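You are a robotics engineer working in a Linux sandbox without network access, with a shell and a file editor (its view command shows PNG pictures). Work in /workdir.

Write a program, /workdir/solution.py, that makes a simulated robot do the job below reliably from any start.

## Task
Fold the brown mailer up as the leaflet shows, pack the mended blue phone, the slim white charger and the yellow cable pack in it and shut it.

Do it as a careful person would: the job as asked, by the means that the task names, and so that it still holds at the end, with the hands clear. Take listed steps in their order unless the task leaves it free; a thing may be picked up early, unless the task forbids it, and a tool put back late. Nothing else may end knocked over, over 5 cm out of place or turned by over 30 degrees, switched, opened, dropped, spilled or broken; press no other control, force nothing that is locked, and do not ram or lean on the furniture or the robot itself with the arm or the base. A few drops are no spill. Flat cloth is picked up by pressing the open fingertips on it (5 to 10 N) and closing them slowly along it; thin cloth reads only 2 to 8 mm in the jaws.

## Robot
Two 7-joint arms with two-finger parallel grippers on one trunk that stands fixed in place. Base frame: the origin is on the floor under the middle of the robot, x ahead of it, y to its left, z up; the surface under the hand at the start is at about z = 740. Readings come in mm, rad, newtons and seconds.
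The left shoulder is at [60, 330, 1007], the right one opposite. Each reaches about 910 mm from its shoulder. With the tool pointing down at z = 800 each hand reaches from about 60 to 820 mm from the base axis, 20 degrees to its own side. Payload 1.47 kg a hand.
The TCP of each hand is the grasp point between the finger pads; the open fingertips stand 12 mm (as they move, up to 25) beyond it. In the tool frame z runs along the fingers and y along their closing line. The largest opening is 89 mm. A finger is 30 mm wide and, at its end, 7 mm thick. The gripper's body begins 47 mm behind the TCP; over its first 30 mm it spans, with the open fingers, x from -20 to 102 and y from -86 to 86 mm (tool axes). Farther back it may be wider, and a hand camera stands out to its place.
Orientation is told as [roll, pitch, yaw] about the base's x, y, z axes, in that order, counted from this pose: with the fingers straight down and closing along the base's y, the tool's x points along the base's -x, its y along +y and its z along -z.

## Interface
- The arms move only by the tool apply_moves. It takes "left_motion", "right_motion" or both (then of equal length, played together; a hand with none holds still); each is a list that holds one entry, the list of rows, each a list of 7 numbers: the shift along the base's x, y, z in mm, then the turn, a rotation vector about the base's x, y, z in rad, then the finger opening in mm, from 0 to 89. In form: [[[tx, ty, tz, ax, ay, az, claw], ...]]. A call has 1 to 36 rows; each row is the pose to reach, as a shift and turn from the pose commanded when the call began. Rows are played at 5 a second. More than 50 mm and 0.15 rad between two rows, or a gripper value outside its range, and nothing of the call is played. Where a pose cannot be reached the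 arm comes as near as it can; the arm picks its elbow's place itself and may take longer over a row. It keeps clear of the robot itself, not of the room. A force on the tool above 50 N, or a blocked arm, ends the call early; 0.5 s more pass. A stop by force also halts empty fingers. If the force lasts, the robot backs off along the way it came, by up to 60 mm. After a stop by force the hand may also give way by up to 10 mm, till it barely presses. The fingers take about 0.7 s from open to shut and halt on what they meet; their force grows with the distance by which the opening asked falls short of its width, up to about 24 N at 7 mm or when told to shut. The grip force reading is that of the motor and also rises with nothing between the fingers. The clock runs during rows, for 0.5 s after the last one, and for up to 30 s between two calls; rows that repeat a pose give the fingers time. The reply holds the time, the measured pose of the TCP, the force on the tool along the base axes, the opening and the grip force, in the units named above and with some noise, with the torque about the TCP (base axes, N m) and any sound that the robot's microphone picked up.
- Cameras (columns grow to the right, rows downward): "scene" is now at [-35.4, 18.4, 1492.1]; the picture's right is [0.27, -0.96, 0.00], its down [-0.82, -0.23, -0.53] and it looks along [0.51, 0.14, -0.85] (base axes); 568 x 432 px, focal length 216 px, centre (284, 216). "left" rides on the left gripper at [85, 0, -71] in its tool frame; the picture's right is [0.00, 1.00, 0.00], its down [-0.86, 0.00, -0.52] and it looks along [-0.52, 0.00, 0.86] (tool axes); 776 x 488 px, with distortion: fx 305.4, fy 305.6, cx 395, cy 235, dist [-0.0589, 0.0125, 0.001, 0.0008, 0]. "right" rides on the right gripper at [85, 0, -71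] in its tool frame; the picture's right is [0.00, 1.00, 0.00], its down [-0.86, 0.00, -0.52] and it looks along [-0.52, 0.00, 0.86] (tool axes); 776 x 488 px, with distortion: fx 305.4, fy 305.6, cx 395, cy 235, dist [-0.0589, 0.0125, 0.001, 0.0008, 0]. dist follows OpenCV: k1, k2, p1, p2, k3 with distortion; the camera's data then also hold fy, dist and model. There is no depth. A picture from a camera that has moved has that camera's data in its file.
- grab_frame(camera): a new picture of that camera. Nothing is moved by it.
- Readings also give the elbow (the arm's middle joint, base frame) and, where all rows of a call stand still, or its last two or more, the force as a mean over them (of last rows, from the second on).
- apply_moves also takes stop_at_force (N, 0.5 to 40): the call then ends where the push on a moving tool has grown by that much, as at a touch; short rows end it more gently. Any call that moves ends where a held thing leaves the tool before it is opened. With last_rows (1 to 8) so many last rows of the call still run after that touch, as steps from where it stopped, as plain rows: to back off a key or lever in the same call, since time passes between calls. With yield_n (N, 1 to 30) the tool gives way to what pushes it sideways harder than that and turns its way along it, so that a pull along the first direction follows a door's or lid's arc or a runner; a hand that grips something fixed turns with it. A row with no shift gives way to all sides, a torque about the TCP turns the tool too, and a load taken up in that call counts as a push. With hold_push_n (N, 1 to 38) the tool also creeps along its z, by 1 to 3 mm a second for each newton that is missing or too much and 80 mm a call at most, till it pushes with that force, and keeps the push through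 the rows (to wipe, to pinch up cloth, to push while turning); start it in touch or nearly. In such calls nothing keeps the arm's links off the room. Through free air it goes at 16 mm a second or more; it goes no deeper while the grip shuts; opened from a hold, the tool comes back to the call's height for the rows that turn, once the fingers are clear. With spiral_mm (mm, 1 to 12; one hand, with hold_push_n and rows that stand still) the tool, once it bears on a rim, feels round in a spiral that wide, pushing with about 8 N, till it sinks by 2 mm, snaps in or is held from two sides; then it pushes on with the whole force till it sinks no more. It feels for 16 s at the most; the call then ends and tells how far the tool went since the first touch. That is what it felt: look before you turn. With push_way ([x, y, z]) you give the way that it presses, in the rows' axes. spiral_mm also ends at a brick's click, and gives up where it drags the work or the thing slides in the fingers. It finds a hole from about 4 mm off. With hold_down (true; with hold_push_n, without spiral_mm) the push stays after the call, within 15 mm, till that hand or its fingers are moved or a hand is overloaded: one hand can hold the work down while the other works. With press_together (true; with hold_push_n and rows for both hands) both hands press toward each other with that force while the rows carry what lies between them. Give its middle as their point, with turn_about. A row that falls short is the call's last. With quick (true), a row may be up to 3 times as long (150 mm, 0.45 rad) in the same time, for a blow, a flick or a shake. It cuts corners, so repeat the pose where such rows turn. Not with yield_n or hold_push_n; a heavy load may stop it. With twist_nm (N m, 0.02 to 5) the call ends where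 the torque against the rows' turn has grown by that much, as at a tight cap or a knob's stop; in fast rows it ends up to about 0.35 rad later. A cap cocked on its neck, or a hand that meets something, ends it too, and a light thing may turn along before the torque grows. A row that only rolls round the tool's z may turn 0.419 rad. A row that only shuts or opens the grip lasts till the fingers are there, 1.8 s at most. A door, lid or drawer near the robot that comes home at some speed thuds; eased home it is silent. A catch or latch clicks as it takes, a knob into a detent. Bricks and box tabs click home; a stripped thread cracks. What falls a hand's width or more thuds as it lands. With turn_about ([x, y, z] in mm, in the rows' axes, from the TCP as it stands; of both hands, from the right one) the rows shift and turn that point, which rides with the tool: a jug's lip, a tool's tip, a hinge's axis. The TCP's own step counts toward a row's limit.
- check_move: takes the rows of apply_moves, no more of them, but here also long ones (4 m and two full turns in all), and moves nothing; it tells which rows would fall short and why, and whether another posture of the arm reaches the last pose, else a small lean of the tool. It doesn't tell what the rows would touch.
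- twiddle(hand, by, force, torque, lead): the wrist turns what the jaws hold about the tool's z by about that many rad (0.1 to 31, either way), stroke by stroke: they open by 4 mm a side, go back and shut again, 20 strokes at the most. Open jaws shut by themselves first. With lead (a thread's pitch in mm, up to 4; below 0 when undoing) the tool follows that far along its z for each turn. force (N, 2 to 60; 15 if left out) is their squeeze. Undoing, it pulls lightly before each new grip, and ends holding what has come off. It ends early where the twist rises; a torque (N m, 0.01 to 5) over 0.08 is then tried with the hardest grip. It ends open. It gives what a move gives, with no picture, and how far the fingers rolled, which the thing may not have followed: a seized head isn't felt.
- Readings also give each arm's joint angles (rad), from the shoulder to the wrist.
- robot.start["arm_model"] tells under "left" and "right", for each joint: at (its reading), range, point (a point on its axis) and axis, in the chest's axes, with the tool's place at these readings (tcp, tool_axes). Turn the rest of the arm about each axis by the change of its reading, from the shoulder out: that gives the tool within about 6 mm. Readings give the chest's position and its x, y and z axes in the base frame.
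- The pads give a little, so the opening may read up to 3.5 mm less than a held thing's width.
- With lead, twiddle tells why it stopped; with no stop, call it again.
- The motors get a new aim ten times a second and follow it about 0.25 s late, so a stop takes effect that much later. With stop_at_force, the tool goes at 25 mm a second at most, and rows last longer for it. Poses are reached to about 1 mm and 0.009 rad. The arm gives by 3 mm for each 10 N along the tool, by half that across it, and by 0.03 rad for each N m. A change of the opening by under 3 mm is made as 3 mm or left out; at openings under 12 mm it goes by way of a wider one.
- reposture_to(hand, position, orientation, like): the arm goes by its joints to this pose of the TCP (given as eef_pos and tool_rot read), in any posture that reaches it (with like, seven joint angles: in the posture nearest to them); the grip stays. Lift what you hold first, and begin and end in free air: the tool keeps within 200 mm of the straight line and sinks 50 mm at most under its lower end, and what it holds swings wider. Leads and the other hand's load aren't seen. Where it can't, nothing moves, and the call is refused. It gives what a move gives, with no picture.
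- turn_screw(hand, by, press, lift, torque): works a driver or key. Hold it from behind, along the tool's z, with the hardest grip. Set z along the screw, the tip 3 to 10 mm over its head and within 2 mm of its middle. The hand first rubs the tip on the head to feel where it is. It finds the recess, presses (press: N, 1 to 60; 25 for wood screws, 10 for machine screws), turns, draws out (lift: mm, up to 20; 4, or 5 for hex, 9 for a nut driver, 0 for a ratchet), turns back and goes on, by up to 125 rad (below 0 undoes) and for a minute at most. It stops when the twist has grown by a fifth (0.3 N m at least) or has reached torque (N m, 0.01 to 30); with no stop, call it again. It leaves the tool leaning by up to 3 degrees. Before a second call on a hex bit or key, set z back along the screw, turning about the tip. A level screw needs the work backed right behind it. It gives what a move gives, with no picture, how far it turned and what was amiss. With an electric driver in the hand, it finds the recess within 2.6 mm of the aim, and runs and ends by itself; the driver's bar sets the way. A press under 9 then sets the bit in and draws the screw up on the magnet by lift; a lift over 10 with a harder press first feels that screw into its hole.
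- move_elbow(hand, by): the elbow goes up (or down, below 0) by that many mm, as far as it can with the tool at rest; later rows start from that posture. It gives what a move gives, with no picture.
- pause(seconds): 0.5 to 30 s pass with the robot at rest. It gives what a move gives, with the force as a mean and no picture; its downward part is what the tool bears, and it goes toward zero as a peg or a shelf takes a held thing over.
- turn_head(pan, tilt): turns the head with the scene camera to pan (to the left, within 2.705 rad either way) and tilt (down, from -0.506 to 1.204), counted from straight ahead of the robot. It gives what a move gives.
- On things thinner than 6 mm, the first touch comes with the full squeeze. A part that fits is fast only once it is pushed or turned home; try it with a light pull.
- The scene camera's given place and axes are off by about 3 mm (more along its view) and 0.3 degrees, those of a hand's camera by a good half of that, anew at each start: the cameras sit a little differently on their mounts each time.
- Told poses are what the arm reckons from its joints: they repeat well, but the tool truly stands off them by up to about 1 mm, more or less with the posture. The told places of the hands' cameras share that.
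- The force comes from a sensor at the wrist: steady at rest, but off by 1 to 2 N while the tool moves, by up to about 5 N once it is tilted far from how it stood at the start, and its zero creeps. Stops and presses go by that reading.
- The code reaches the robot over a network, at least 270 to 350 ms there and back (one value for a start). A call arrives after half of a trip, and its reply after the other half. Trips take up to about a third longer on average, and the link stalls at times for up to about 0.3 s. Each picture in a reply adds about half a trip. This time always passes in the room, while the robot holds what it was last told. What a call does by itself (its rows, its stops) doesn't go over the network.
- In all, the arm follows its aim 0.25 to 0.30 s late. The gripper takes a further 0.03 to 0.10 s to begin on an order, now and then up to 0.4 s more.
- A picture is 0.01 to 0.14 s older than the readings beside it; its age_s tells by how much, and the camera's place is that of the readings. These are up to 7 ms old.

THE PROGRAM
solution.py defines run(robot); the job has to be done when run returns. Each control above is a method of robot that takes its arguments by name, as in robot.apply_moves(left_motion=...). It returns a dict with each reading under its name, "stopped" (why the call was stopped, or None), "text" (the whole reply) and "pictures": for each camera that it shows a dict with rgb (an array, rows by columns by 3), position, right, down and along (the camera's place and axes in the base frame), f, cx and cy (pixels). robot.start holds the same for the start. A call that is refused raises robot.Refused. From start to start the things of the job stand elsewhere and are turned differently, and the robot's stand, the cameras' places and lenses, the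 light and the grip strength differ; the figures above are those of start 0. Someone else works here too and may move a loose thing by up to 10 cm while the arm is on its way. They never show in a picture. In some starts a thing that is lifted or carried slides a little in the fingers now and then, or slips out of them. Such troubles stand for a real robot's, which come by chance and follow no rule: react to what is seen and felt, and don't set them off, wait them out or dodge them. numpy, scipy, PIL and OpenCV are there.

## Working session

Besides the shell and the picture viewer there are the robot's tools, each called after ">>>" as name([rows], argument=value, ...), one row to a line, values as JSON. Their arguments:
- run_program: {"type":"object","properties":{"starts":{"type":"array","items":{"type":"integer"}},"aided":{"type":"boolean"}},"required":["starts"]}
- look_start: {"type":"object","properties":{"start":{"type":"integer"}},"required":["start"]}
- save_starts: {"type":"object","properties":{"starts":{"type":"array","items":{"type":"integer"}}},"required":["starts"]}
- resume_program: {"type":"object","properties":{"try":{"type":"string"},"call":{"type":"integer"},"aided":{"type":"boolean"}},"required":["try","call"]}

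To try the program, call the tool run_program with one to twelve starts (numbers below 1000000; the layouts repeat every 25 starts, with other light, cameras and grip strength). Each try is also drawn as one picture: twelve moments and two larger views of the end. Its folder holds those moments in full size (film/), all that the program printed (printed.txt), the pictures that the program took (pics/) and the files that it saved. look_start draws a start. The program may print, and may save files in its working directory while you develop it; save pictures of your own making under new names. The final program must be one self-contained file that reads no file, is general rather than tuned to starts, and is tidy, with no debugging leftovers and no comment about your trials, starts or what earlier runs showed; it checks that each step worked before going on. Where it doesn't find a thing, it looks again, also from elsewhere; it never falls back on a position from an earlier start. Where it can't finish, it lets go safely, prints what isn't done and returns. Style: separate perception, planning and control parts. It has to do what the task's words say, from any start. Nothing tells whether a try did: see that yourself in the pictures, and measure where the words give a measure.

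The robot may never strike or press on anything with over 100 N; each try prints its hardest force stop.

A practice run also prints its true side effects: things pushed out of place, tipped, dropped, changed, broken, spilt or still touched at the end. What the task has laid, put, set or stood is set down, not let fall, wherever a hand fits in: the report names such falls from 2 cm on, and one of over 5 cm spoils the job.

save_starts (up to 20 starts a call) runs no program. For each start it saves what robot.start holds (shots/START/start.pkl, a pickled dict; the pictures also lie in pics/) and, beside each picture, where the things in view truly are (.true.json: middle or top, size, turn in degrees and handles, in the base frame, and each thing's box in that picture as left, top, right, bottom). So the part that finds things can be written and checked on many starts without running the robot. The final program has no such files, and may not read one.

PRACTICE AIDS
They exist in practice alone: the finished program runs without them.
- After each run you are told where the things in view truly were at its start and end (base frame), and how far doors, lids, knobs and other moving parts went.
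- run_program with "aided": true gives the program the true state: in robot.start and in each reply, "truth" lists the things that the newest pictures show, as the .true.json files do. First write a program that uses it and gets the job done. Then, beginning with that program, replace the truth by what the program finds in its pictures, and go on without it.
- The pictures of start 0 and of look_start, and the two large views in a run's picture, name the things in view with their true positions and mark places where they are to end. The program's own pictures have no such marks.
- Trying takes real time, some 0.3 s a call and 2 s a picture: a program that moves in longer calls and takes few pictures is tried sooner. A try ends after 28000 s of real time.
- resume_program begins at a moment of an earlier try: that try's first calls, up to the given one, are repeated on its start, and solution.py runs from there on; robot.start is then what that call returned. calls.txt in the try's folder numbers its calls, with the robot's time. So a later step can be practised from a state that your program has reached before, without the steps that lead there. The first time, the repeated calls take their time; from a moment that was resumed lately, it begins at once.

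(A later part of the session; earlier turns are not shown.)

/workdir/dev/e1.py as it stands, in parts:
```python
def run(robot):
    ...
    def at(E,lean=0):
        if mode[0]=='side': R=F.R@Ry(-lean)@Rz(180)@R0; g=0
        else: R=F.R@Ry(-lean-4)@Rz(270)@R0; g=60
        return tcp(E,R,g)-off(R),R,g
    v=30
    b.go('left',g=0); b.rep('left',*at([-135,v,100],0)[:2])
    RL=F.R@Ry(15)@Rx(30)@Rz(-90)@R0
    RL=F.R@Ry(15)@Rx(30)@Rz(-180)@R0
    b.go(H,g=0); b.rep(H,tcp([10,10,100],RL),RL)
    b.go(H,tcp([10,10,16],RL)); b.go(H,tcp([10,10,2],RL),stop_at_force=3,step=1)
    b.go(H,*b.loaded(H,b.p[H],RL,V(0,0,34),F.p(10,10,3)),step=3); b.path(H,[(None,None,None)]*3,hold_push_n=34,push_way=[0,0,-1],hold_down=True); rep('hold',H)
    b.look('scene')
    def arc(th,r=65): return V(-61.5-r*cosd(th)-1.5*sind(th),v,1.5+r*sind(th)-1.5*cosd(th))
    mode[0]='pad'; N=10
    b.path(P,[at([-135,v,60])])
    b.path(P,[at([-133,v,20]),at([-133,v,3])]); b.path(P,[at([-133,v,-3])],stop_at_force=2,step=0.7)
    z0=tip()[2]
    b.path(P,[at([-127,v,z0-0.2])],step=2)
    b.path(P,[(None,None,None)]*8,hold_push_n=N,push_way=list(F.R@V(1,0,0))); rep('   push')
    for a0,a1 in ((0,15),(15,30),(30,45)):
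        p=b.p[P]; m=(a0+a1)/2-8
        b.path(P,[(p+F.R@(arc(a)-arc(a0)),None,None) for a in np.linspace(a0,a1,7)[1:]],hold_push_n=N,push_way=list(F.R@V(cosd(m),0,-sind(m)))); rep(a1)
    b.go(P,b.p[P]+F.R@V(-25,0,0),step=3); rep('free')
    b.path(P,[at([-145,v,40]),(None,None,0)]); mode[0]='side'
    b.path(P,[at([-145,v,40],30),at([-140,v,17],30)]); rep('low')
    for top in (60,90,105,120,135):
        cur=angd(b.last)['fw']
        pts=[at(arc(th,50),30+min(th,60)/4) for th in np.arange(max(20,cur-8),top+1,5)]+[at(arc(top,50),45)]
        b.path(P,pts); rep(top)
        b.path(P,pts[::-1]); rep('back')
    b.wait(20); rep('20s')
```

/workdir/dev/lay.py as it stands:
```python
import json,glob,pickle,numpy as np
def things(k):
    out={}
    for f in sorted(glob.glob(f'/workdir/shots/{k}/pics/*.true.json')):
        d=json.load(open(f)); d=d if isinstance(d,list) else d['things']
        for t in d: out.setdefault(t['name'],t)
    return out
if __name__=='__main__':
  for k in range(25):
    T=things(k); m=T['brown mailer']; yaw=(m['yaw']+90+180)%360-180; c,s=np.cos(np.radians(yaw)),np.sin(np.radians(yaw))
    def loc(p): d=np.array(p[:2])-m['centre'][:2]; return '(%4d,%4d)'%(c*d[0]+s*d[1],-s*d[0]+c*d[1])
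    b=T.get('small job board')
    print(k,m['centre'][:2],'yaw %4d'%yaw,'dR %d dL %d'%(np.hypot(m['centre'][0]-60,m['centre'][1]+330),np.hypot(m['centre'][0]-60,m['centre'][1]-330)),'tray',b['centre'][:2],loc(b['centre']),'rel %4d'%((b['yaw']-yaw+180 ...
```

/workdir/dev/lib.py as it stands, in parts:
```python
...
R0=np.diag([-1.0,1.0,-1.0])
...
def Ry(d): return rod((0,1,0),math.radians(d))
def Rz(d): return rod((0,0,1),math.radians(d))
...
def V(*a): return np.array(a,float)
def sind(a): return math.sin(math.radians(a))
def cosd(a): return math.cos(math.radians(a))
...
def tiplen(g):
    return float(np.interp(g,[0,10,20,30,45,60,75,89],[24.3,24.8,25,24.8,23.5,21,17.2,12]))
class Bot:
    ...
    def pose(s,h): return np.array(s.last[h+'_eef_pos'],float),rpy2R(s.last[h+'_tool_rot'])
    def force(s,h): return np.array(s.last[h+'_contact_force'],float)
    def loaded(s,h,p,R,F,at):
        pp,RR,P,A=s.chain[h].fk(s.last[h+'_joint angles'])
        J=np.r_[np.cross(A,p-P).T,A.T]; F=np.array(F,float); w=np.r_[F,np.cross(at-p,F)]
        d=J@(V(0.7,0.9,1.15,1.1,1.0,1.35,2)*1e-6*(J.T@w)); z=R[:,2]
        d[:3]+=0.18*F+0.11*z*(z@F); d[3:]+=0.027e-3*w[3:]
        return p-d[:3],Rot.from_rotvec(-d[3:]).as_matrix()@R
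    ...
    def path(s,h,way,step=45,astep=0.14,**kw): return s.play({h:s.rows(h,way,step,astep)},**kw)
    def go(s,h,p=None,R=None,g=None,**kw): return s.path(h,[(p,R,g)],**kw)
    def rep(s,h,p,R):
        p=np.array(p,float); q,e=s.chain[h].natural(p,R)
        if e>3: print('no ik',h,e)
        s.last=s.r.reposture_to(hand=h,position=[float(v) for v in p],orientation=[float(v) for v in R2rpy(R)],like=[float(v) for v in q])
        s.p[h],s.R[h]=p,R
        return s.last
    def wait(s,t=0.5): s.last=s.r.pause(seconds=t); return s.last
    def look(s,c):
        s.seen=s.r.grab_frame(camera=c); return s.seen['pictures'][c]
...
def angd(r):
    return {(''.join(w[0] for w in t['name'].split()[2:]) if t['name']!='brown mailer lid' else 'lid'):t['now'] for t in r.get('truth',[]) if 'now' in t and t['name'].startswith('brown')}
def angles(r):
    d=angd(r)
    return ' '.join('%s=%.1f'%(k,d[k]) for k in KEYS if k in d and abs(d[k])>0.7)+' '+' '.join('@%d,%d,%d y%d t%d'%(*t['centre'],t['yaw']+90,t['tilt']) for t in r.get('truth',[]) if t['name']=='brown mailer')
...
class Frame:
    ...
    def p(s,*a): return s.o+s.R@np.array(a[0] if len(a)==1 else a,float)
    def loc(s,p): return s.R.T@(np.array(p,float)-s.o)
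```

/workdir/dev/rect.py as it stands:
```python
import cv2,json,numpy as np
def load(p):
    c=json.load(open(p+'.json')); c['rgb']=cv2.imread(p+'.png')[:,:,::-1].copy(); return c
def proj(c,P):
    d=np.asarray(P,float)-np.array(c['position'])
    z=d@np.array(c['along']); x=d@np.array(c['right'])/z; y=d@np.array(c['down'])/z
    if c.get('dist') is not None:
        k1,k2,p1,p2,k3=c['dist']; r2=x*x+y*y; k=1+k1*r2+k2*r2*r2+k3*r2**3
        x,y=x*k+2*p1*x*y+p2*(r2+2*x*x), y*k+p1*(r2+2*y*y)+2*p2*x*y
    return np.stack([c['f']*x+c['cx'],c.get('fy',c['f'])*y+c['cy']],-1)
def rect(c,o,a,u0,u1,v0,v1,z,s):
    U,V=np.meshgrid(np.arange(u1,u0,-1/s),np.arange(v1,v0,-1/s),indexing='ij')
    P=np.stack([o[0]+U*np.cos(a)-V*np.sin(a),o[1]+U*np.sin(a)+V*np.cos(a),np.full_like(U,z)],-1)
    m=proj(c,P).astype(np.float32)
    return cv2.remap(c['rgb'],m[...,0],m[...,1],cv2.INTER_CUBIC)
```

>>> run_program(starts=[0], aided=true)

```text
start 0: the program ran to its end; ended at 78 s after 31 calls; force stops 0; side effects: mailer is still touched; picture: runs/025_start0/film.png
truly, at the start (base frame, mm): brown mailer middle [423.0, 274.0, 741.0], turned -108.0 degrees; mended blue phone middle [585.0, -119.0, 754.0], turned 172.0 degrees; brown mailer inside top [427.0, 273.0, 743.0], turned -108.0 degrees; slim white charger middle [491.0, -106.0, 754.0], turned 172.0 degrees; yellow cable pack middle [406.0, -95.0, 754.0], turned 82.0 degrees; small job board middle [486.0, -106.0, 759.0], turned 82.0 degrees; brown mailer back wall middle [513.0, 246.0, 741.0], turned to -0.0 degrees (shut 90.0, open 0.0); brown mailer lid middle [601.0, 218.0, 741.0], turned to -0.0 degrees (shut 90.0, open 0.0); brown mailer right back ear middle [474.0, 125.0, 741.0], turned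 to 0.0 degrees (shut 90.0, open 0.0); brown mailer left back ear middle [550.0, 368.0, 741.0], turned to 0.0 degrees (shut 90.0, open 0.0); brown mailer right outer wall middle [383.0, 144.0, 741.0], turned to 0.0 degrees (shut 90.0, open 0.0); brown mailer left outer wall middle [464.0, 404.0, 741.0], turned to 0.0 degrees (shut 90.0, open 0.0); brown mailer front wall middle [334.0, 302.0, 741.0], turned to 0.0 degrees (shut 90.0, open 0.0); brown mailer right inner wall middle [361.0, 77.0, 741.0], turned to 0.0 degrees (shut 90.0, open 0.0); brown mailer right lid wing middle [567.0, 107.0, 741.0], turned to 0.0 degrees (shut 90.0, open 0.0); brown mailer left lid wing middle [637.0, 329.0, 741.0], turned to 0.0 degrees (shut 90.0, open 0.0)
truly, at the end (base frame, mm): brown mailer middle [424.0, 274.0, 741.0], turned -108.0 degrees; mended blue phone middle [585.0, -119.0, 754.0], turned 172.0 degrees; brown mailer inside top [428.0, 273.0, 743.0], turned -108.0 degrees; slim white charger middle [491.0, -106.0, 754.0], turned 172.0 degrees; yellow cable pack middle [406.0, -95.0, 754.0], turned 82.0 degrees; brown mailer front wall middle [336.0, 302.0, 751.0], turned to 17.3 degrees (shut 90.0, open 0.0); brown mailer back wall middle [514.0, 246.0, 741.0], turned to 0.0 degrees (shut 90.0, open 0.0); brown mailer left front ear middle [375.0, 423.0, 751.0], turned to 0.0 degrees (shut 90.0, open 0.0); brown mailer right outer wall middle [383.0, 144.0, 742.0], turned to 0.0 degrees (shut 90.0, open 0.0); brown mailer left outer wall middle [465.0, 404.0, 741.0], turned to 0.0 degrees (shut 90.0, open 0.0); brown mailer right back ear middle [474.0, 125.0, 742.0], turned to 0.0 degrees (shut 90.0, open 0.0); brown mailer left back ear middle [550.0, 368.0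, 742.0], turned to 0.0 degrees (shut 90.0, open 0.0); brown mailer right front ear middle [298.0, 180.0, 751.0], turned to -0.0 degrees (shut 90.0, open 0.0); brown mailer right wall top middle [372.0, 110.0, 742.0], turned to -0.0 degrees (shut 90.0, open 0.0); brown mailer lid middle [602.0, 218.0, 742.0], turned to -0.0 degrees (shut 90.0, open 0.0); brown mailer left wall top middle [475.0, 438.0, 742.0], turned to -0.0 degrees (shut 90.0, open 0.0)
truly, parts that move: brown mailer back wall turns from 90 (shut) to 0 (open) degrees: -0 at the start, -0 to -0 on the way, 0 at the end; brown mailer lid turns from 90 (shut) to 0 (open) degrees: -0 at the start, -0 to -0 on the way, -0 at the end; brown mailer right back ear turns from 90 (shut) to 0 (open) degrees: 0 at the start, 0 to 0 on the way, 0 at the end; brown mailer left back ear turns from 90 (shut) to 0 (open) degrees: 0 at the start, 0 to 0 on the way, 0 at the end; brown mailer right outer wall turns from 90 (shut) to 0 (open) degrees: 0 at the start, 0 to 0 on the way, 0 at the end; brown mailer left outer wall turns from 90 (shut) to 0 (open) degrees: 0 at the start, 0 to 0 on the way, 0 at the end; brown mailer front wall turns from 90 (shut) to 0 (open) degrees: 0 at the start, 0 to 43.8 on the way, 17.3 at the end; brown mailer right inner wall turns from 90 (shut) to 0 (open) degrees: 0 at the start, 0 to 0 on the way, 0 at the end
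 its end (1 is at the shoulder); short by 5.0 mm and 0.14 rad)']
low tip [-123.6   43.9   39.6] F [-0.1 -0.1 -0.5] fw=17.3 @424,274,741 y-18 t0 
!! ["left hand out of reach, approached as far as the arm can: row 1 (row 1: the arm would meet the robot's body; short by 4.0 mm and 0.14 rad)"]
60 tip [-123.7   43.9   39.5] F [ 0.  -0.1 -0.4] fw=17.3 @424,274,741 y-18 t0 
!! ['left hand out of reach, approached as far as the arm can: row 1 (row 1: joint 4 at its end (1 is at the shoulder); short by 3.0 mm and 0.122 rad)']
back tip [-123.7   43.8   39.5] F [-0.   0.1 -0.5] fw=17.3 @424,274,741 y-18 t0 
!! ["left hand out of reach, approached as far as the arm can: row 1 (row 1: the arm would meet the robot's body; short by 4.0 mm and 0.14 rad)"]
90 tip [-123.7   43.8   39.5] F [-0.1 -0.3 -0.1] fw=17.3 @424,274,741 y-18 t0 
!! ["left hand out of reach, approached as far as the arm can: row 1 (row 1: the arm would meet the robot's body; short by 6.0 mm and 0.122 rad)"]
back tip [-123.7   43.8   39.5] F [-0.1 -0.  -0.3] fw=17.3 @424,274,741 y-18 t0 
!! ["left hand out of reach, approached as far as the arm can: row 1 (row 1: the arm would meet the robot's body; short by 4.0 mm and 0.14 rad)"]
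105 tip [-123.7   43.8   39.5] F [-0.   0.1 -0.2] fw=17.3 @424,274,741 y-18 t0 
!! ["left hand out of reach, approached as far as the arm can: row 1 (row 1: the arm would meet the robot's body; short by 8.0 mm and 0.122 rad)"]
back tip [-123.7   43.8   39.5] F [ 0.  -0.1 -0.3] fw=17.3 @424,274,741 y-18 t0 
!! ["left hand out of reach, approached as far as the arm can: row 1 (row 1: the arm would meet the robot's body; short by 4.0 mm and 0.14 rad)"]
120 tip [-123.7   43.8   39.5] F [-0.1 -0.  -0.3] fw=17.3 @424,274,741 y-18 t0 
!! ["left hand out of reach, approached as far as the arm can: row 1 (row 1: the arm would meet the robot's body; short by 9.0 mm and 0.122 rad)"]
back tip [-123.1   44.    39.4] F [-0.4  0.1 -0.7] fw=17.3 @424,274,741 y-18 t0 
!! ["left hand out of reach, approached as far as the arm can: row 1 (row 1: the arm would meet the robot's body; short by 4.0 mm and 0.14 rad)"]
135 tip [-123.2   43.8   39. ] F [ 0.1 -0.2 -0.2] fw=17.3 @424,274,741 y-18 t0 
!! ["left hand out of reach, approached as far as the arm can: row 1 (row 1: the arm would meet the robot's body; short by 11.0 mm and 0.122 rad)"]
back tip [-123.2   43.8   39. ] F [ 0.  -0.1 -0.5] fw=17.3 @424,274,741 y-18 t0 
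20s tip [-123.2   43.8   39.1] F [ 0.1 -0.2 -0.4] fw=17.3 @424,274,741 y-18 t0
```

```bash
cd /workdir; python3 - <<'EOF'
s=open('dev/e1.py').read()
s=s.replace("[10,10,","[40,10,").replace("F.p(10,10,3)","F.p(40,10,3)")
i=s.index("    b.path(P,[at([-145,v,40],30)")
s=s[:i]+'''    b.path(P,[at([-145,v,40]),at([-135,v,5])]); rep('low')
    b.path(P,[at([-123,v,5]),at([-110,v,22]),at([-98,v,36])],step=5); rep('up')
    for top in (60,75,90,105,120,135,150,165):
        cur=angd(b.last)['fw']
        pts=[at(arc(th,50)) for th in np.arange(max(45,cur-8),top+1,5)]+[at(arc(top,50))]
        b.path(P,pts); rep(top)
        b.path(P,[at(arc(th,50)) for th in np.arange(top,top*0.5-15,-5)][:int((top-20)/5)] if top>60 else pts[::-1]+[at([-125,v,15])]); rep('   back')
    b.wait(20); rep('20s')
'''
open('dev/e1.py','w').write(s)
EOF
cat dev/lib.py dev/e1.py > solution.py
```

```text
(no output)
```

>>> run_program(starts=[0], aided=true)

```text
start 0: the program ran to its end; ended at 131 s after 38 calls; force stops 1, the hardest at 50 N; side effects: mailer is still touched; picture: runs/026_start0/film.png
truly, at the start (base frame, mm): brown mailer middle [423.0, 274.0, 741.0], turned -108.0 degrees; mended blue phone middle [585.0, -119.0, 754.0], turned 172.0 degrees; brown mailer inside top [427.0, 273.0, 743.0], turned -108.0 degrees; slim white charger middle [491.0, -106.0, 754.0], turned 172.0 degrees; yellow cable pack middle [406.0, -95.0, 754.0], turned 82.0 degrees; small job board middle [486.0, -106.0, 759.0], turned 82.0 degrees; brown mailer back wall middle [513.0, 246.0, 741.0], turned to -0.0 degrees (shut 90.0, open 0.0); brown mailer lid middle [601.0, 218.0, 741.0], turned to -0.0 degrees (shut 90.0, open 0.0); brown mailer right back ear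 middle [474.0, 125.0, 741.0], turned to 0.0 degrees (shut 90.0, open 0.0); brown mailer left back ear middle [550.0, 368.0, 741.0], turned to 0.0 degrees (shut 90.0, open 0.0); brown mailer right outer wall middle [383.0, 144.0, 741.0], turned to 0.0 degrees (shut 90.0, open 0.0); brown mailer left outer wall middle [464.0, 404.0, 741.0], turned to 0.0 degrees (shut 90.0, open 0.0); brown mailer front wall middle [334.0, 302.0, 741.0], turned to 0.0 degrees (shut 90.0, open 0.0); brown mailer right inner wall middle [361.0, 77.0, 741.0], turned to 0.0 degrees (shut 90.0, open 0.0); brown mailer right lid wing middle [567.0, 107.0, 741.0], turned to 0.0 degrees (shut 90.0, open 0.0); brown mailer left lid wing middle [637.0, 329.0, 741.0], turned to 0.0 degrees (shut 90.0, open 0.0)
truly, at the end (base frame, mm): brown mailer middle [428.0, 273.0, 741.0], turned -108.0 degrees; mended blue phone middle [585.0, -119.0, 754.0], turned 172.0 degrees; brown mailer inside top [432.0, 272.0, 743.0], turned -108.0 degrees; slim white charger middle [491.0, -106.0, 754.0], turned 172.0 degrees; yellow cable pack middle [406.0, -95.0, 754.0], turned 82.0 degrees; brown mailer back wall middle [518.0, 244.0, 741.0], turned to 0.0 degrees (shut 90.0, open 0.0); brown mailer front wall middle [339.0, 301.0, 748.0], turned to 12.3 degrees (shut 90.0, open 0.0); brown mailer left front ear middle [379.0, 422.0, 748.0], turned to -0.0 degrees (shut 90.0, open 0.0); brown mailer right back ear middle [478.0, 123.0, 742.0], turned to 0.2 degrees (shut 90.0, open 0.0); brown mailer left back ear middle [555.0, 366.0, 742.0], turned to 0.1 degrees (shut 90.0, open 0.0); brown mailer right outer wall middle [387.0, 143.0, 742.0], turned to 0.1 degrees (shut 90.0, open 0.0); brown mailer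 lid middle [606.0, 216.0, 742.0], turned to -0.0 degrees (shut 90.0, open 0.0); brown mailer left outer wall middle [470.0, 403.0, 742.0], turned to 0.1 degrees (shut 90.0, open 0.0); brown mailer right front ear middle [302.0, 180.0, 748.0], turned to -0.0 degrees (shut 90.0, open 0.0); brown mailer right wall top middle [376.0, 109.0, 742.0], turned to -0.1 degrees (shut 90.0, open 0.0); brown mailer left wall top middle [480.0, 437.0, 742.0], turned to -0.0 degrees (shut 90.0, open 0.0)
truly, parts that move: brown mailer back wall turns from 90 (shut) to 0 (open) degrees: -0 at the start, -0 to 4.8 on the way, 0 at the end; brown mailer lid turns from 90 (shut) to 0 (open) degrees: -0 at the start, -0.2 to -0 on the way, -0 at the end; brown mailer right back ear turns from 90 (shut) to 0 (open) degrees: 0 at the start, 0 to 0.2 on the way, 0.2 at the end; brown mailer left back ear turns from 90 (shut) to 0 (open) degrees: 0 at the start, 0 to 0.1 on the way, 0.1 at the end; brown mailer right outer wall turns from 90 (shut) to 0 (open) degrees: 0 at the start, 0 to 0.9 on the way, 0.1 at the end; brown mailer left outer wall turns from 90 (shut) to 0 (open) degrees: 0 at the start, 0 to 1 on the way, 0.1 at the end; brown mailer front wall turns from 90 (shut) to 0 (open) degrees: 0 at the start, 0 to 13.4 on the way, 12.3 at the end; brown mailer right inner wall turns from 90 (shut) to 0 (open) degrees: 0 at the start, 0 to 0 on the way, 0 at the end
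hold tip [54.7  9.8  3.1] F [ 0.7 -0.4 33.6]  @423,274,741 y-18 t0 
   push tip [-124.4   29.9   -0.1] F [-9.8  2.5  4.7]  @423,274,741 y-17 t0 
15 tip [-123.2   29.9   14. ] F [-10.1   2.1  -1.4] fw=8.8 bw=1.4 @424,274,743 y-17 t1 
30 tip [-119.7   29.6   29.9] F [-12.6   1.8  -0.4] fw=13.4 bw=4.8 low=1.0 row=0.9 @424,274,746 y-17 t5 
45 tip [-102.9   30.4   47.2] F [-0.4 -0.1 -0.3] fw=10.2 @424,274,741 y-17 t0 
free tip [-127.4   30.4   47.7] F [-0.4 -0.1 -0.4] fw=10.2 @424,274,741 y-17 t0 
low tip [-134.6   29.5    4.6] F [-0.1 -0.8  0.2] fw=10.2 @424,274,741 y-17 t0 
!! ['stopped in row 10 (right hand): the force on the tool passed its limit at 50 N (the readings are from after the stop); the commanded pose is now the measured one']
up tip [-117.4   29.    19.7] F [-0.5 -0.5 -0.1] fw=12.4 @428,273,741 y-18 t0 stopped in row 10 (right hand): the force on the tool passed
60 tip [-88.4  29.1  43.9] F [-0.4 -0.  -0.1] fw=12.4 @428,273,741 y-18 t0 
   back tip [-125.2   29.3   15.2] F [-0.5 -0.1  0.3] fw=12.4 @428,273,741 y-18 t0 
75 tip [-76.3  29.5  49.2] F [-0.4 -0.2 -0.4] fw=12.4 @428,273,741 y-18 t0 
   back tip [-108.    29.6   21.2] F [-0.  -0.2  0.3] fw=12.4 @428,273,741 y-18 t0 
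90 tip [-63.2  29.8  51.1] F [-0.2 -0.2 -0.3] fw=12.4 @428,273,741 y-18 t0 
   back tip [-104.3   30.1   28.6] F [-0.3 -0.2 -0.2] fw=12.4 @428,273,741 y-18 t0 
105 tip [-50.8  29.5  50.1] F [-0.2 -0.2  0. ] fw=12.4 @428,273,741 y-18 t0 
   back tip [-101.2   29.5   32.1] F [-0.2 -0.6  0.2] fw=12.3 @428,273,741 y-18 t0 
120 tip [-38.   29.3  45.5] F [-0.5 -0.1  0. ] fw=12.3 @428,273,741 y-18 t0 
   back tip [-95.2  30.1  38.8] F [-0.4 -0.1 -0.2] fw=12.3 @428,273,741 y-18 t0 
135 tip [-27.   29.6  37.7] F [-0.3 -0.4  0.2] fw=12.3 @428,273,741 y-18 t0 
   back tip [-91.1  30.4  41.7] F [-0.3 -0.2  0.1] fw=12.3 @428,273,741 y-18 t0 
150 tip [-18.7  29.5  28.2] F [-0.4 -0.1  0. ] fw=12.3 @428,273,741 y-18 t0 
   back tip [-84.6  29.5  46.4] F [-0.1 -0.3 -0.2] fw=12.3 @428,273,741 y-18 t0 
165 tip [-14.   29.6  16.1] F [-0.6 -0.2  0.1] fw=12.3 @428,273,741 y-18 t0 
   back tip [-80.3  30.5  48.4] F [-0.4 -0.2  0. ] fw=12.3 @428,273,741 y-18 t0 
20s tip [-80.   30.4  48.5] F [-0.5 -0.2  0.3] fw=12.3 @428,273,741 y-18 t0
```

```bash
cd /workdir; sed -n 17,20p runs/025_start0/calls.txt; cat > dev/e1.py <<'EOF'
def run(robot):
    b=Bot(robot,pickle.load(open('/workdir/shots/0/start.pkl','rb'))); F=Frame(424,274,-17.5)
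    P,H='left','right'
    def tcp(p,R,g=0): return F.p(p)-tiplen(g)*R[:,2]
    def tip(h=P):
        p,R=b.pose(h); return F.loc(p+tiplen(b.g[h])*R[:,2]+15*R[:,0])
    def rep(tag,h=P):
        t=tip(h); f=F.R.T@b.force(h); M=((t[0]+61.5)*f[2]-(t[2]-1.5)*f[0])
        print(tag,'tip',t,'F',f,'M %.0f'%M,angles(b.last),(b.last['stopped'] or '')[:60])
    def at(E,lean=0):
        R=F.R@Ry(-lean)@Rz(180)@R0
        return tcp(E,R)-15*R[:,0],R,0
    v=30
    b.look('scene')
    def arc(th,r=65): return V(-61.5-r*cosd(th)-1.5*sind(th),v,1.5+r*sind(th)-1.5*cosd(th))
    b.path(P,[at([-140,v,40]),at([-135,v,8]),at(arc(17)+V(-1,0,-10))]); rep('low')
    b.path(P,[(None,None,None)]*5,hold_push_n=8,push_way=list(F.R@V(1,0,0))); rep('push')
    p=b.p[P]
    b.path(P,[(p+F.R@(arc(a)-arc(17)),None,None) for a in np.linspace(17,50,12)[1:]],hold_push_n=6,push_way=list(F.R@V(1,0,0))); rep(50)
    for top in (60,75,90,105,120,135):
        b.path(P,[at(arc(th,50)) for th in np.arange(55,top+1,5)]); rep(top)
        if top>80:
            b.path(P,[at(arc(th,50)) for th in np.arange(top,top-21,-5)]); rep('   -20')
            b.path(P,[at(arc(th,50)) for th in np.arange(top-20,44,-5)]); rep('   back')
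    b.wait(20); rep('20s')
EOF
cat dev/lib.py dev/e1.py > solution.py
```

```text
17 38.4 s apply_moves
18 41.0 s apply_moves
19 42.9 s apply_moves
20 46.6 s apply_moves
```

>>> resume_program(try="025_start0", call=19, aided=true)

```text
start 0: the program ran to its end; ended at 109 s after 19 calls; force stops 0; side effects: mailer is still touched; picture: runs/027_start0/film.png
truly, at the start (base frame, mm): brown mailer middle [423.0, 274.0, 741.0], turned -108.0 degrees; mended blue phone middle [585.0, -119.0, 754.0], turned 172.0 degrees; brown mailer inside top [427.0, 273.0, 743.0], turned -108.0 degrees; slim white charger middle [491.0, -106.0, 754.0], turned 172.0 degrees; yellow cable pack middle [406.0, -95.0, 754.0], turned 82.0 degrees; small job board middle [486.0, -106.0, 759.0], turned 82.0 degrees; brown mailer back wall middle [513.0, 246.0, 741.0], turned to -0.0 degrees (shut 90.0, open 0.0); brown mailer lid middle [601.0, 218.0, 741.0], turned to -0.0 degrees (shut 90.0, open 0.0); brown mailer right back ear middle [474.0, 125.0, 741.0], turned to 0.0 degrees (shut 90.0, open 0.0); brown mailer left back ear middle [550.0, 368.0, 741.0], turned to 0.0 degrees (shut 90.0, open 0.0); brown mailer right outer wall middle [383.0, 144.0, 741.0], turned to 0.0 degrees (shut 90.0, open 0.0); brown mailer left outer wall middle [464.0, 404.0, 741.0], turned to 0.0 degrees (shut 90.0, open 0.0); brown mailer front wall middle [334.0, 302.0, 741.0], turned to 0.0 degrees (shut 90.0, open 0.0); brown mailer right inner wall middle [361.0, 77.0, 741.0], turned to 0.0 degrees (shut 90.0, open 0.0); brown mailer right lid wing middle [567.0, 107.0, 741.0], turned to 0.0 degrees (shut 90.0, open 0.0); brown mailer left lid wing middle [637.0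, 329.0, 741.0], turned to 0.0 degrees (shut 90.0, open 0.0)
truly, at the end (base frame, mm): brown mailer middle [424.0, 274.0, 741.0], turned -108.0 degrees; mended blue phone middle [585.0, -119.0, 754.0], turned 172.0 degrees; brown mailer inside top [428.0, 273.0, 743.0], turned -108.0 degrees; slim white charger middle [491.0, -106.0, 754.0], turned 172.0 degrees; yellow cable pack middle [406.0, -95.0, 754.0], turned 82.0 degrees; brown mailer front wall middle [355.0, 296.0, 772.0], turned to 69.6 degrees (shut 90.0, open 0.0); brown mailer back wall middle [514.0, 246.0, 741.0], turned to 0.0 degrees (shut 90.0, open 0.0); brown mailer left front ear middle [393.0, 417.0, 771.0], turned to -0.0 degrees (shut 90.0, open 0.0); brown mailer right outer wall middle [383.0, 144.0, 742.0], turned to 0.0 degrees (shut 90.0, open 0.0); brown mailer left outer wall middle [465.0, 404.0, 742.0], turned to 0.0 degrees (shut 90.0, open 0.0); brown mailer right back ear middle [474.0, 125.0, 742.0], turned to 0.0 degrees (shut 90.0, open 0.0); brown mailer right front ear middle [316.0, 174.0, 771.0], turned to -0.0 degrees (shut 90.0, open 0.0); brown mailer left back ear middle [551.0, 368.0, 742.0], turned to 0.0 degrees (shut 90.0, open 0.0); brown mailer right wall top middle [372.0, 110.0, 742.0], turned to -0.0 degrees (shut 90.0, open 0.0); brown mailer lid middle [602.0, 218.0, 742.0], turned to -0.0 degrees (shut 90.0, open 0.0); brown mailer left wall top middle [476.0, 438.0, 742.0], turned to -0.0 degrees (shut 90.0, open 0.0)
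truly, parts that move: brown mailer back wall turns from 90 (shut) to 0 (open) degrees: -0 at the start, -0 to -0 on the way, 0 at the end; brown mailer lid turns from 90 (shut) to 0 (open) degrees: -0 at the start, -0 to -0 on the way, -0 at the end; brown mailer right back ear turns from 90 (shut) to 0 (open) degrees: 0 at the start, 0 to 0 on the way, 0 at the end; brown mailer left back ear turns from 90 (shut) to 0 (open) degrees: 0 at the start, 0 to 0 on the way, 0 at the end; brown mailer right outer wall turns from 90 (shut) to 0 (open) degrees: 0 at the start, 0 to 0 on the way, 0 at the end; brown mailer left outer wall turns from 90 (shut) to 0 (open) degrees: 0 at the start, 0 to 0 on the way, 0 at the end; brown mailer front wall turns from 90 (shut) to 0 (open) degrees: 0 at the start, 0 to 133.7 on the way, 69.6 at the end; brown mailer right inner wall turns from 90 (shut) to 0 (open) degrees: 0 at the start, 0 to 0 on the way, 0 at the end
low tip [-125.6   29.9    9.1] F [-0.1 -0.3 -0.6] M 39 fw=17.3 @424,274,741 y-18 t0 
push tip [-123.9   29.1    8.7] F [-7.6  1.9  1.8] M -58 fw=17.3 @424,274,741 y-17 t0 
50 tip [-108.2   29.    38.2] F [-5.2  0.5 -0.2] M 199 fw=45.3 @424,274,741 y-17 t0 
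60 tip [-89.9  30.2  44.4] F [-5.1  1.6  1.3] M 183 fw=65.5 @424,274,741 y-18 t0 
75 tip [-77.2  30.1  49. ] F [-3.9 -0.7  0.3] M 179 fw=77.4 @424,274,741 y-18 t0 
90 tip [-64.6  30.5  51.4] F [-3.2  0.8 -1.4] M 163 fw=88.9 @424,274,741 y-18 t0 
   -20 tip [-79.6  30.6  49.2] F [-2.3  0.3  0.6] M 99 fw=75.2 @424,274,741 y-18 t0 
   back tip [-98.4  30.   36.4] F [-1.9 -0.2  1. ] M 31 fw=57.1 @424,274,741 y-18 t0 
105 tip [-51.4  30.1  50.1] F [-4.   1.1  0.3] M 199 fw=103.5 @424,274,741 y-18 t0 
   -20 tip [-67.7  30.5  51.4] F [-1.9 -0.8  0.1] M 96 fw=86.0 @424,274,741 y-18 t0 
   back tip [-98.1  30.3  36.4] F [-1.1 -0.2 -0.2] M 45 fw=57.4 @424,274,741 y-18 t0 
120 tip [-38.9  30.2  45.7] F [-4.   1.   1.1] M 201 fw=118.9 @424,274,741 y-18 t0 
   -20 tip [-54.5  30.1  51.6] F [-1.8 -0.8  1. ] M 95 fw=99.7 @424,274,741 y-18 t0 
   back tip [-97.7  30.5  35.8] F [-0.3 -0.2  0.1] M 5 fw=60.7 @424,274,741 y-18 t0 
135 tip [-28.   30.   38.4] F [-3.2 -0.3  2.1] M 187 fw=133.7 @424,274,741 y-18 t0 
   -20 tip [-41.8  30.   48.1] F [-2.1  0.2  1.4] M 128 fw=114.5 @424,274,741 y-18 t0 
   back tip [-98.   30.   35.9] F [-0.4  0.1  0. ] M 15 fw=69.6 @424,274,741 y-18 t0 
20s tip [-97.8  29.9  36. ] F [-0.3  0.   0. ] M 11 fw=69.6 @424,274,741 y-18 t0
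```

```bash
cd /workdir; python3 - <<'EOF'
s=open('dev/e1.py').read()
i=s.index("    b.path(P,[at([-140,v,40])")
s=s[:i]+'''    b.go(H,b.p[H]+V(0,0,15)); b.go(H,b.p[H]+F.R@V(0,-130,60)); 
    RL=b.R[H]; b.go(H,tcp([20,-140,16],RL)); b.go(H,tcp([20,-140,2],RL),stop_at_force=3,step=1)
    b.go(H,*b.loaded(H,b.p[H],RL,V(0,0,30),F.p(20,-140,3)),step=3); b.path(H,[(None,None,None)]*3,hold_push_n=30,push_way=[0,0,-1],hold_down=True); rep('hold',H)
    last=50
    for top in (130,140,150,160,165,170,175):
        b.path(P,[at(arc(th,50)) for th in np.arange(last,top+1,5)]); rep(top); last=top
        if top in (160,170,175):
            b.path(P,[at(arc(th,50)) for th in np.arange(top,69,-5)]); rep('   back'); last=70
'''
open('dev/e1.py','w').write(s)
EOF
cat dev/lib.py dev/e1.py > solution.py; tail -3 runs/027_start0/calls.txt
```

```text
36 84.1 s apply_moves
37 88.0 s apply_moves
38 108.8 s pause
```

>>> resume_program(try="027_start0", call=37, aided=true)

```text
start 0: the program ran to its end; ended at 135 s after 17 calls; force stops 0; side effects: mailer right side is still touched; picture: runs/028_start0/film.png
truly, at the start (base frame, mm): brown mailer middle [423.0, 274.0, 741.0], turned -108.0 degrees; mended blue phone middle [585.0, -119.0, 754.0], turned 172.0 degrees; brown mailer inside top [427.0, 273.0, 743.0], turned -108.0 degrees; slim white charger middle [491.0, -106.0, 754.0], turned 172.0 degrees; yellow cable pack middle [406.0, -95.0, 754.0], turned 82.0 degrees; small job board middle [486.0, -106.0, 759.0], turned 82.0 degrees; brown mailer back wall middle [513.0, 246.0, 741.0], turned to -0.0 degrees (shut 90.0, open 0.0); brown mailer lid middle [601.0, 218.0, 741.0], turned to -0.0 degrees (shut 90.0, open 0.0); brown mailer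 right back ear middle [474.0, 125.0, 741.0], turned to 0.0 degrees (shut 90.0, open 0.0); brown mailer left back ear middle [550.0, 368.0, 741.0], turned to 0.0 degrees (shut 90.0, open 0.0); brown mailer right outer wall middle [383.0, 144.0, 741.0], turned to 0.0 degrees (shut 90.0, open 0.0); brown mailer left outer wall middle [464.0, 404.0, 741.0], turned to 0.0 degrees (shut 90.0, open 0.0); brown mailer front wall middle [334.0, 302.0, 741.0], turned to 0.0 degrees (shut 90.0, open 0.0); brown mailer right inner wall middle [361.0, 77.0, 741.0], turned to 0.0 degrees (shut 90.0, open 0.0); brown mailer right lid wing middle [567.0, 107.0, 741.0], turned to 0.0 degrees (shut 90.0, open 0.0); brown mailer left lid wing middle [637.0, 329.0, 741.0], turned to 0.0 degrees (shut 90.0, open 0.0)
truly, at the end (base frame, mm): brown mailer middle [421.0, 249.0, 741.0], turned -110.0 degrees; mended blue phone middle [585.0, -119.0, 754.0], turned 172.0 degrees; brown mailer inside top [425.0, 248.0, 743.0], turned -110.0 degrees; yellow cable pack middle [406.0, -95.0, 754.0], turned 82.0 degrees; brown mailer right outer wall middle [375.0, 121.0, 741.0], turned to -0.0 degrees (shut 90.0, open 0.0); brown mailer right wall top middle [363.0, 87.0, 741.0], turned to 0.3 degrees (shut 90.0, open 0.0); brown mailer right back ear middle [466.0, 98.0, 742.0], turned to 0.9 degrees (shut 90.0, open 0.0); brown mailer front wall middle [363.0, 269.0, 774.0], turned to 90.5 degrees (shut 90.0, open 0.0); brown mailer left front ear middle [394.0, 391.0, 773.0], turned to -25.4 degrees (shut 90.0, open 0.0); brown mailer right inner wall middle [352.0, 54.0, 742.0], turned to -0.0 degrees (shut 90.0, open 0.0); brown mailer right front ear middle [310.0, 156.0, 773.0], turned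 to -25.4 degrees (shut 90.0, open 0.0); brown mailer back wall middle [510.0, 217.0, 741.0], turned to 0.0 degrees (shut 90.0, open 0.0); brown mailer left outer wall middle [466.0, 377.0, 742.0], turned to 0.2 degrees (shut 90.0, open 0.0); brown mailer right lid wing middle [558.0, 77.0, 742.0], turned to 0.8 degrees (shut 90.0, open 0.0); brown mailer left wall top middle [478.0, 411.0, 742.0], turned to -0.0 degrees (shut 90.0, open 0.0); brown mailer left inner wall middle [490.0, 444.0, 742.0], turned to -0.0 degrees (shut 90.0, open 0.0)
truly, parts that move: brown mailer back wall turns from 90 (shut) to 0 (open) degrees: -0 at the start, -0 to 0.1 on the way, 0 at the end; brown mailer lid turns from 90 (shut) to 0 (open) degrees: -0 at the start, -0.1 to -0 on the way, -0.1 at the end; brown mailer right back ear turns from 90 (shut) to 0 (open) degrees: 0 at the start, 0 to 1 on the way, 0.9 at the end; brown mailer left back ear turns from 90 (shut) to 0 (open) degrees: 0 at the start, 0 to 0.1 on the way, 0.1 at the end; brown mailer right outer wall turns from 90 (shut) to 0 (open) degrees: 0 at the start, 0 to 0.2 on the way, -0 at the end; brown mailer left outer wall turns from 90 (shut) to 0 (open) degrees: 0 at the start, 0 to 0.4 on the way, 0.2 at the end; brown mailer front wall turns from 90 (shut) to 0 (open) degrees: 0 at the start, 0 to 153.8 on the way, 90.5 at the end; brown mailer right inner wall turns from 90 (shut) to 0 (open) degrees: 0 at the start, 0 to 0 on the way, -0 at the end
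hold tip [  34.2 -141.7    2.8] F [-1.2 -1.2 31.1] M 2978 fw=69.1 @413,249,741 y-17 t0 
130 tip [-30.6  30.4  41.1] F [-3.8 -0.3  0.8] M 174 fw=132.1 rbe=1.0 rlw=0.8 @414,249,741 y-17 t0 
140 tip [-25.   30.8  36.8] F [-7.4  0.9  6.2] M 489 fw=138.7 lfe=-3.3 rfe=-4.5 rbe=1.0 @414,249,741 y-17 t0 
150 tip [-19.   31.3  34. ] F [-10.2   1.7  13.8] M 917 fw=142.8 lfe=-10.7 rfe=-10.8 rbe=1.0 @417,249,741 y-18 t0 
160 tip [-16.   31.6  30.1] F [-17.3  -0.3  26.9] M 1719 fw=147.8 lfe=-22.0 rfe=-22.0 rbe=1.0 @417,249,741 y-18 t0 
   back tip [-80.   30.4  48. ] F [-0.4 -0.   0. ] M 19 fw=84.2 lfe=-10.7 rfe=-10.7 rbe=1.0 rlw=0.8 @417,249,742 y-18 t0 
165 tip [-13.8  31.4  28.2] F [-17.   -0.1  29.7] M 1872 fw=148.0 lfe=-22.6 rfe=-22.6 rbe=1.0 @421,249,741 y-19 t0 
170 tip [-11.7  31.2  25.2] F [-16.7  -1.   32.6] M 2017 fw=152.3 lfe=-34.7 rfe=-34.7 rbe=1.0 @421,249,741 y-19 t0 
   back tip [-79.6  30.1  48.1] F [-0.2 -0.1 -0.1] M 11 fw=88.4 lfe=-20.1 rfe=-20.1 rbe=0.9 rlw=0.8 @421,249,742 y-19 t0 
175 tip [-13.9  30.1  22.4] F [-21.6  -2.1  39.4] M 2328 fw=153.8 lfe=-35.9 rfe=-35.9 rbe=0.9 @421,249,741 y-20 t0 
   back tip [-80.1  30.4  48.5] F [-0.3 -0.3  0.1] M 13 fw=90.5 lfe=-25.4 rfe=-25.4 rbe=0.9 rlw=0.8 @421,249,741 y-20 t0
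```

```bash
cd /workdir; python3 - <<'EOF'
s=open('dev/e1.py').read()
i=s.index("    b.go(H,b.p[H]+V(0,0,15))")
s=s[:i]+'''    up=[at(arc(th,50)) for th in np.arange(50,135,7)]
    for k in range(4):
        b.path(P,up); rep('top'); b.path(P,up[::-1]); rep('   back')
    b.path(P,up); rep('top'); b.wait(30); rep('30s'); b.wait(30); rep('60s'); b.path(P,up[::-1]); rep('   back'); b.wait(30); rep('30s')
'''
open('dev/e1.py','w').write(s)
EOF
cat dev/lib.py dev/e1.py > solution.py
```

```text
(no output)
```

>>> resume_program(try="027_start0", call=37, aided=true)

```text
start 0: the program ran to its end; ended at 216 s after 14 calls; force stops 0; side effects: mailer is still touched; picture: runs/029_start0/film.png
truly, at the start (base frame, mm): brown mailer middle [423.0, 274.0, 741.0], turned -108.0 degrees; mended blue phone middle [585.0, -119.0, 754.0], turned 172.0 degrees; brown mailer inside top [427.0, 273.0, 743.0], turned -108.0 degrees; slim white charger middle [491.0, -106.0, 754.0], turned 172.0 degrees; yellow cable pack middle [406.0, -95.0, 754.0], turned 82.0 degrees; small job board middle [486.0, -106.0, 759.0], turned 82.0 degrees; brown mailer back wall middle [513.0, 246.0, 741.0], turned to -0.0 degrees (shut 90.0, open 0.0); brown mailer lid middle [601.0, 218.0, 741.0], turned to -0.0 degrees (shut 90.0, open 0.0); brown mailer right back ear middle [474.0, 125.0, 741.0], turned to 0.0 degrees (shut 90.0, open 0.0); brown mailer left back ear middle [550.0, 368.0, 741.0], turned to 0.0 degrees (shut 90.0, open 0.0); brown mailer right outer wall middle [383.0, 144.0, 741.0], turned to 0.0 degrees (shut 90.0, open 0.0); brown mailer left outer wall middle [464.0, 404.0, 741.0], turned to 0.0 degrees (shut 90.0, open 0.0); brown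 mailer front wall middle [334.0, 302.0, 741.0], turned to 0.0 degrees (shut 90.0, open 0.0); brown mailer right inner wall middle [361.0, 77.0, 741.0], turned to 0.0 degrees (shut 90.0, open 0.0); brown mailer right lid wing middle [567.0, 107.0, 741.0], turned to 0.0 degrees (shut 90.0, open 0.0); brown mailer left lid wing middle [637.0, 329.0, 741.0], turned to 0.0 degrees (shut 90.0, open 0.0)
truly, at the end (base frame, mm): brown mailer middle [424.0, 274.0, 741.0], turned -108.0 degrees; mended blue phone middle [585.0, -119.0, 754.0], turned 172.0 degrees; brown mailer inside top [428.0, 273.0, 743.0], turned -108.0 degrees; slim white charger middle [491.0, -106.0, 754.0], turned 172.0 degrees; yellow cable pack middle [406.0, -95.0, 754.0], turned 82.0 degrees; brown mailer front wall middle [360.0, 294.0, 773.0], turned to 79.3 degrees (shut 90.0, open 0.0); brown mailer back wall middle [514.0, 246.0, 741.0], turned to 0.0 degrees (shut 90.0, open 0.0); brown mailer left front ear middle [398.0, 416.0, 772.0], turned to -0.0 degrees (shut 90.0, open 0.0); brown mailer right outer wall middle [383.0, 144.0, 742.0], turned to 0.0 degrees (shut 90.0, open 0.0); brown mailer left outer wall middle [465.0, 404.0, 742.0], turned to 0.0 degrees (shut 90.0, open 0.0); brown mailer right back ear middle [474.0, 125.0, 742.0], turned to 0.0 degrees (shut 90.0, open 0.0); brown mailer right front ear middle [322.0, 173.0, 772.0], turned to -0.0 degrees (shut 90.0, open 0.0); brown mailer left back ear middle [551.0, 368.0, 742.0], turned to 0.0 degrees (shut 90.0, open 0.0); brown mailer right wall top middle [372.0, 110.0, 742.0], turned to -0.0 degrees (shut 90.0, open 0.0); brown mailer lid middle [602.0, 218.0, 742.0], turned to -0.0 degrees (shut 90.0, open 0.0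); brown mailer left wall top middle [476.0, 438.0, 742.0], turned to -0.0 degrees (shut 90.0, open 0.0)
truly, parts that move: brown mailer back wall turns from 90 (shut) to 0 (open) degrees: -0 at the start, -0 to -0 on the way, 0 at the end; brown mailer lid turns from 90 (shut) to 0 (open) degrees: -0 at the start, -0 to -0 on the way, -0 at the end; brown mailer right back ear turns from 90 (shut) to 0 (open) degrees: 0 at the start, 0 to 0 on the way, 0 at the end; brown mailer left back ear turns from 90 (shut) to 0 (open) degrees: 0 at the start, 0 to 0 on the way, 0 at the end; brown mailer right outer wall turns from 90 (shut) to 0 (open) degrees: 0 at the start, 0 to 0 on the way, 0 at the end; brown mailer left outer wall turns from 90 (shut) to 0 (open) degrees: 0 at the start, 0 to 0 on the way, 0 at the end; brown mailer front wall turns from 90 (shut) to 0 (open) degrees: 0 at the start, 0 to 133.9 on the way, 79.3 at the end; brown mailer right inner wall turns from 90 (shut) to 0 (open) degrees: 0 at the start, 0 to 0 on the way, 0 at the end
top tip [-27.6  30.1  38.7] F [-3.7  0.3  1.2] M 177 fw=133.9 @424,274,741 y-18 t0 
   back tip [-94.6  30.1  39.3] F [-0.2  0.  -0.1] M 12 fw=73.0 @424,274,741 y-18 t0 
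top tip [-27.9  30.4  38.8] F [-3.1 -1.   0.9] M 144 fw=133.6 @424,274,741 y-18 t0 
   back tip [-94.5  30.4  39.5] F [-0.6  0.1  0. ] M 22 fw=75.0 @424,274,741 y-18 t0 
top tip [-27.7  30.4  39.1] F [-3.3  1.3  0.9] M 156 fw=133.6 @424,274,741 y-18 t0 
   back tip [-94.3  30.2  39.1] F [ 0.1  0.  -0.1] M -0 fw=76.4 @424,274,741 y-18 t0 
top tip [-27.5  30.4  39.1] F [-3.5  0.5  0.8] M 159 fw=133.7 @424,274,741 y-18 t0 
   back tip [-94.6  30.4  39.1] F [-0.5 -0.3 -0.1] M 24 fw=77.3 @424,274,741 y-18 t0 
top tip [-27.7  30.   38.8] F [-3.7  0.4  1.1] M 175 fw=133.8 @424,274,741 y-18 t0 
30s tip [-27.6  29.9  39.2] F [-2.4 -0.2  1.6] M 146 fw=133.3 @424,274,741 y-18 t0 
60s tip [-27.6  30.   39.2] F [-2.4 -0.   1.8] M 152 fw=133.3 @424,274,741 y-18 t0 
   back tip [-94.4  30.2  39.1] F [-1.   0.1  0.2] M 30 fw=79.4 @424,274,741 y-18 t0 
30s tip [-94.   30.2  39.2] F [-0.9  0.1  0.1] M 30 fw=79.3 @424,274,741 y-18 t0
```

```bash
cd /workdir; python3 - <<'EOF'
import sys; sys.path.insert(0,'dev')
from lay import *
for k in range(25):
    T={}
    for kk in (k,k+25):
        if kk<40: T.update(things(kk))
    m=T['brown mailer']; yaw=(m['yaw']+90+180)%360-180; c,s=np.cos(np.radians(yaw)),np.sin(np.radians(yaw))
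    def loc(p): d=np.array(p[:2])-m['centre'][:2]; return '(%4d,%4d)'%(c*d[0]+s*d[1],-s*d[0]+c*d[1])
    b=T.get('slim white charger') 
    print(k,'(%d,%d)'%tuple(m['centre'][:2]),'yaw %4d'%yaw,'dR %d dL %d'%(np.hypot(m['centre'][0]-60,m['centre'][1]+330),np.hypot(m['centre'][0]-60,m['centre'][1]-330)),'chg (%d,%d)'%tuple(b['centre'][:2]),loc(b['centre']),'yaw %d'%((b['yaw']+90)%180-90))
EOF
```

```text
0 (423,274) yaw  -18 dR 704 dL 367 chg (491,-106) ( 182,-340) yaw -8
1 (411,195) yaw  -35 dR 631 dL 376 chg (389,-175) ( 194,-315) yaw -8
2 (437,198) yaw    4 dR 648 dL 399 chg (519,-140) (  58,-342) yaw -5
3 (433,171) yaw   15 dR 624 dL 405 chg (507,-155) ( -12,-334) yaw -5
4 (588,164) yaw   25 dR 723 dL 553 chg (540,-210) (-201,-318) yaw 0
5 (466,295) yaw  -26 dR 745 dL 407 chg (490,-60) ( 177,-308) yaw 0
6 (475,199) yaw   -9 dR 672 dL 435 chg (576,-187) ( 160,-365) yaw -15
7 (461,63) yaw  -17 dR 561 dL 481 chg (490,-260) ( 122,-300) yaw 0
8 (364,95) yaw   19 dR 522 dL 384 chg (569,-301) (  64,-441) yaw 8
9 (477,114) yaw  -16 dR 609 dL 469 chg (440,-210) (  53,-321) yaw 0
10 (452,147) yaw   26 dR 617 dL 432 chg (559,-231) ( -69,-386) yaw -14
11 (403,263) yaw    5 dR 685 dL 349 chg (439,-62) (   7,-326) yaw 11
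12 (358,142) yaw   -6 dR 558 dL 352 chg (437,-201) ( 114,-332) yaw -2
13 (380,162) yaw  -32 dR 586 dL 361 chg (408,-221) ( 226,-309) yaw -7
14 (375,297) yaw  -35 dR 701 dL 316 chg (420,-98) ( 263,-297) yaw 12
15 (374,223) yaw    6 dR 635 dL 331 chg (506,-122) (  95,-356) yaw -10
16 (477,239) yaw  -25 dR 705 dL 426 chg (556,-160) ( 240,-328) yaw 4
17 (459,187) yaw   21 dR 653 dL 423 chg (637,-174) (  36,-400) yaw 30
18 (415,277) yaw  -13 dR 703 dL 358 chg (475,-139) ( 152,-391) yaw -5
19 (421,146) yaw  -25 dR 597 dL 405 chg (485,-196) ( 202,-282) yaw -2
20 (403,200) yaw  -13 dR 631 dL 366 chg (390,-160) (  68,-353) yaw 0
21 (343,337) yaw  -25 dR 724 dL 283 chg (390,-60) ( 210,-339) yaw 0
22 (388,185) yaw   -1 dR 610 dL 358 chg (390,-210) (   8,-394) yaw 0
23 (518,274) yaw   14 dR 758 dL 461 chg (557,-109) ( -54,-381) yaw -6
24 (374,274) yaw   11 dR 680 dL 318 chg (440,-60) (   1,-340) yaw 0
```

```bash
cd /workdir; ls runs/00[345]*/pics | head -40; ls pics | head -30
```

```text
runs/003_start0/pics:
000_left.json
000_left.png
000_right.json
000_right.png
000_scene.json
000_scene.png
003_left.json
003_left.png
006_left.json
006_left.png
008_left.json
008_left.png
010_left.json
010_left.png
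013_left.json
013_left.png
015_left.json
015_left.png
018_left.json
018_left.png
020_left.json
020_left.png
023_left.json
023_left.png
025_left.json
025_left.png
026_scene.json
026_scene.png

runs/004_start0/pics:
000_left.json
000_left.png
000_right.json
000_right.png
000_scene.json
000_scene.png
003_left.json
003_left.png
006_left.json
```

```bash
cd /workdir; python3 - <<'EOF'
import sys; sys.path.insert(0,'dev')
from rect import *
import glob
for f in sorted(glob.glob('runs/003_start0/pics/*_left.json')):
    c=json.load(open(f)); print(f,np.round(c['position']),np.round(c['along'],2))
c=load('runs/003_start0/pics/003_left')
im=rect(c,(423.3,274.2),np.radians(-17.5),-140,320,-260,260,743,2)[:,:,::-1].copy()
for u in range(-100,320,50): cv2.line(im,(0,(320-u)*2),(12,(320-u)*2),(0,0,255)); cv2.putText(im,str(u),(14,(320-u)*2+4),0,0.4,(0,0,255))
for v in range(-250,260,50): cv2.line(im,((260-v)*2,0),((260-v)*2,12),(0,0,255)); cv2.putText(im,str(v),((260-v)*2-10,24),0,0.4,(0,0,255))
cv2.imwrite('/tmp/r.png',im)
EOF
```

```text
runs/003_start0/pics/000_left.json [ 395.  253. 1059.] [ 0.52 -0.   -0.86]
runs/003_start0/pics/003_left.json [ 412.  160. 1022.] [ 0.86  0.   -0.51]
runs/003_start0/pics/006_left.json [ 489.  160. 1000.] [ 0.95  0.   -0.32]
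runs/003_start0/pics/008_left.json [530. 220. 978.] [ 0.98  0.   -0.22]
runs/003_start0/pics/010_left.json [530.  99. 978.] [ 0.98  0.   -0.22]
runs/003_start0/pics/013_left.json [530. 159. 908.] [ 0.98  0.   -0.22]
runs/003_start0/pics/015_left.json [ 460.  270. 1103.] [ 0.04 -0.   -1.  ]
runs/003_start0/pics/018_left.json [ 390.  269. 1003.] [ 0.04 -0.   -1.  ]
runs/003_start0/pics/020_left.json [ 519.  230. 1004.] [ 0.04 -0.   -1.  ]
runs/003_start0/pics/023_left.json [360. 130. 983.] [ 0.04 -0.   -1.  ]
runs/003_start0/pics/025_left.json [ 396.  270. 1071.] [ 0.51 -0.   -0.86]
```

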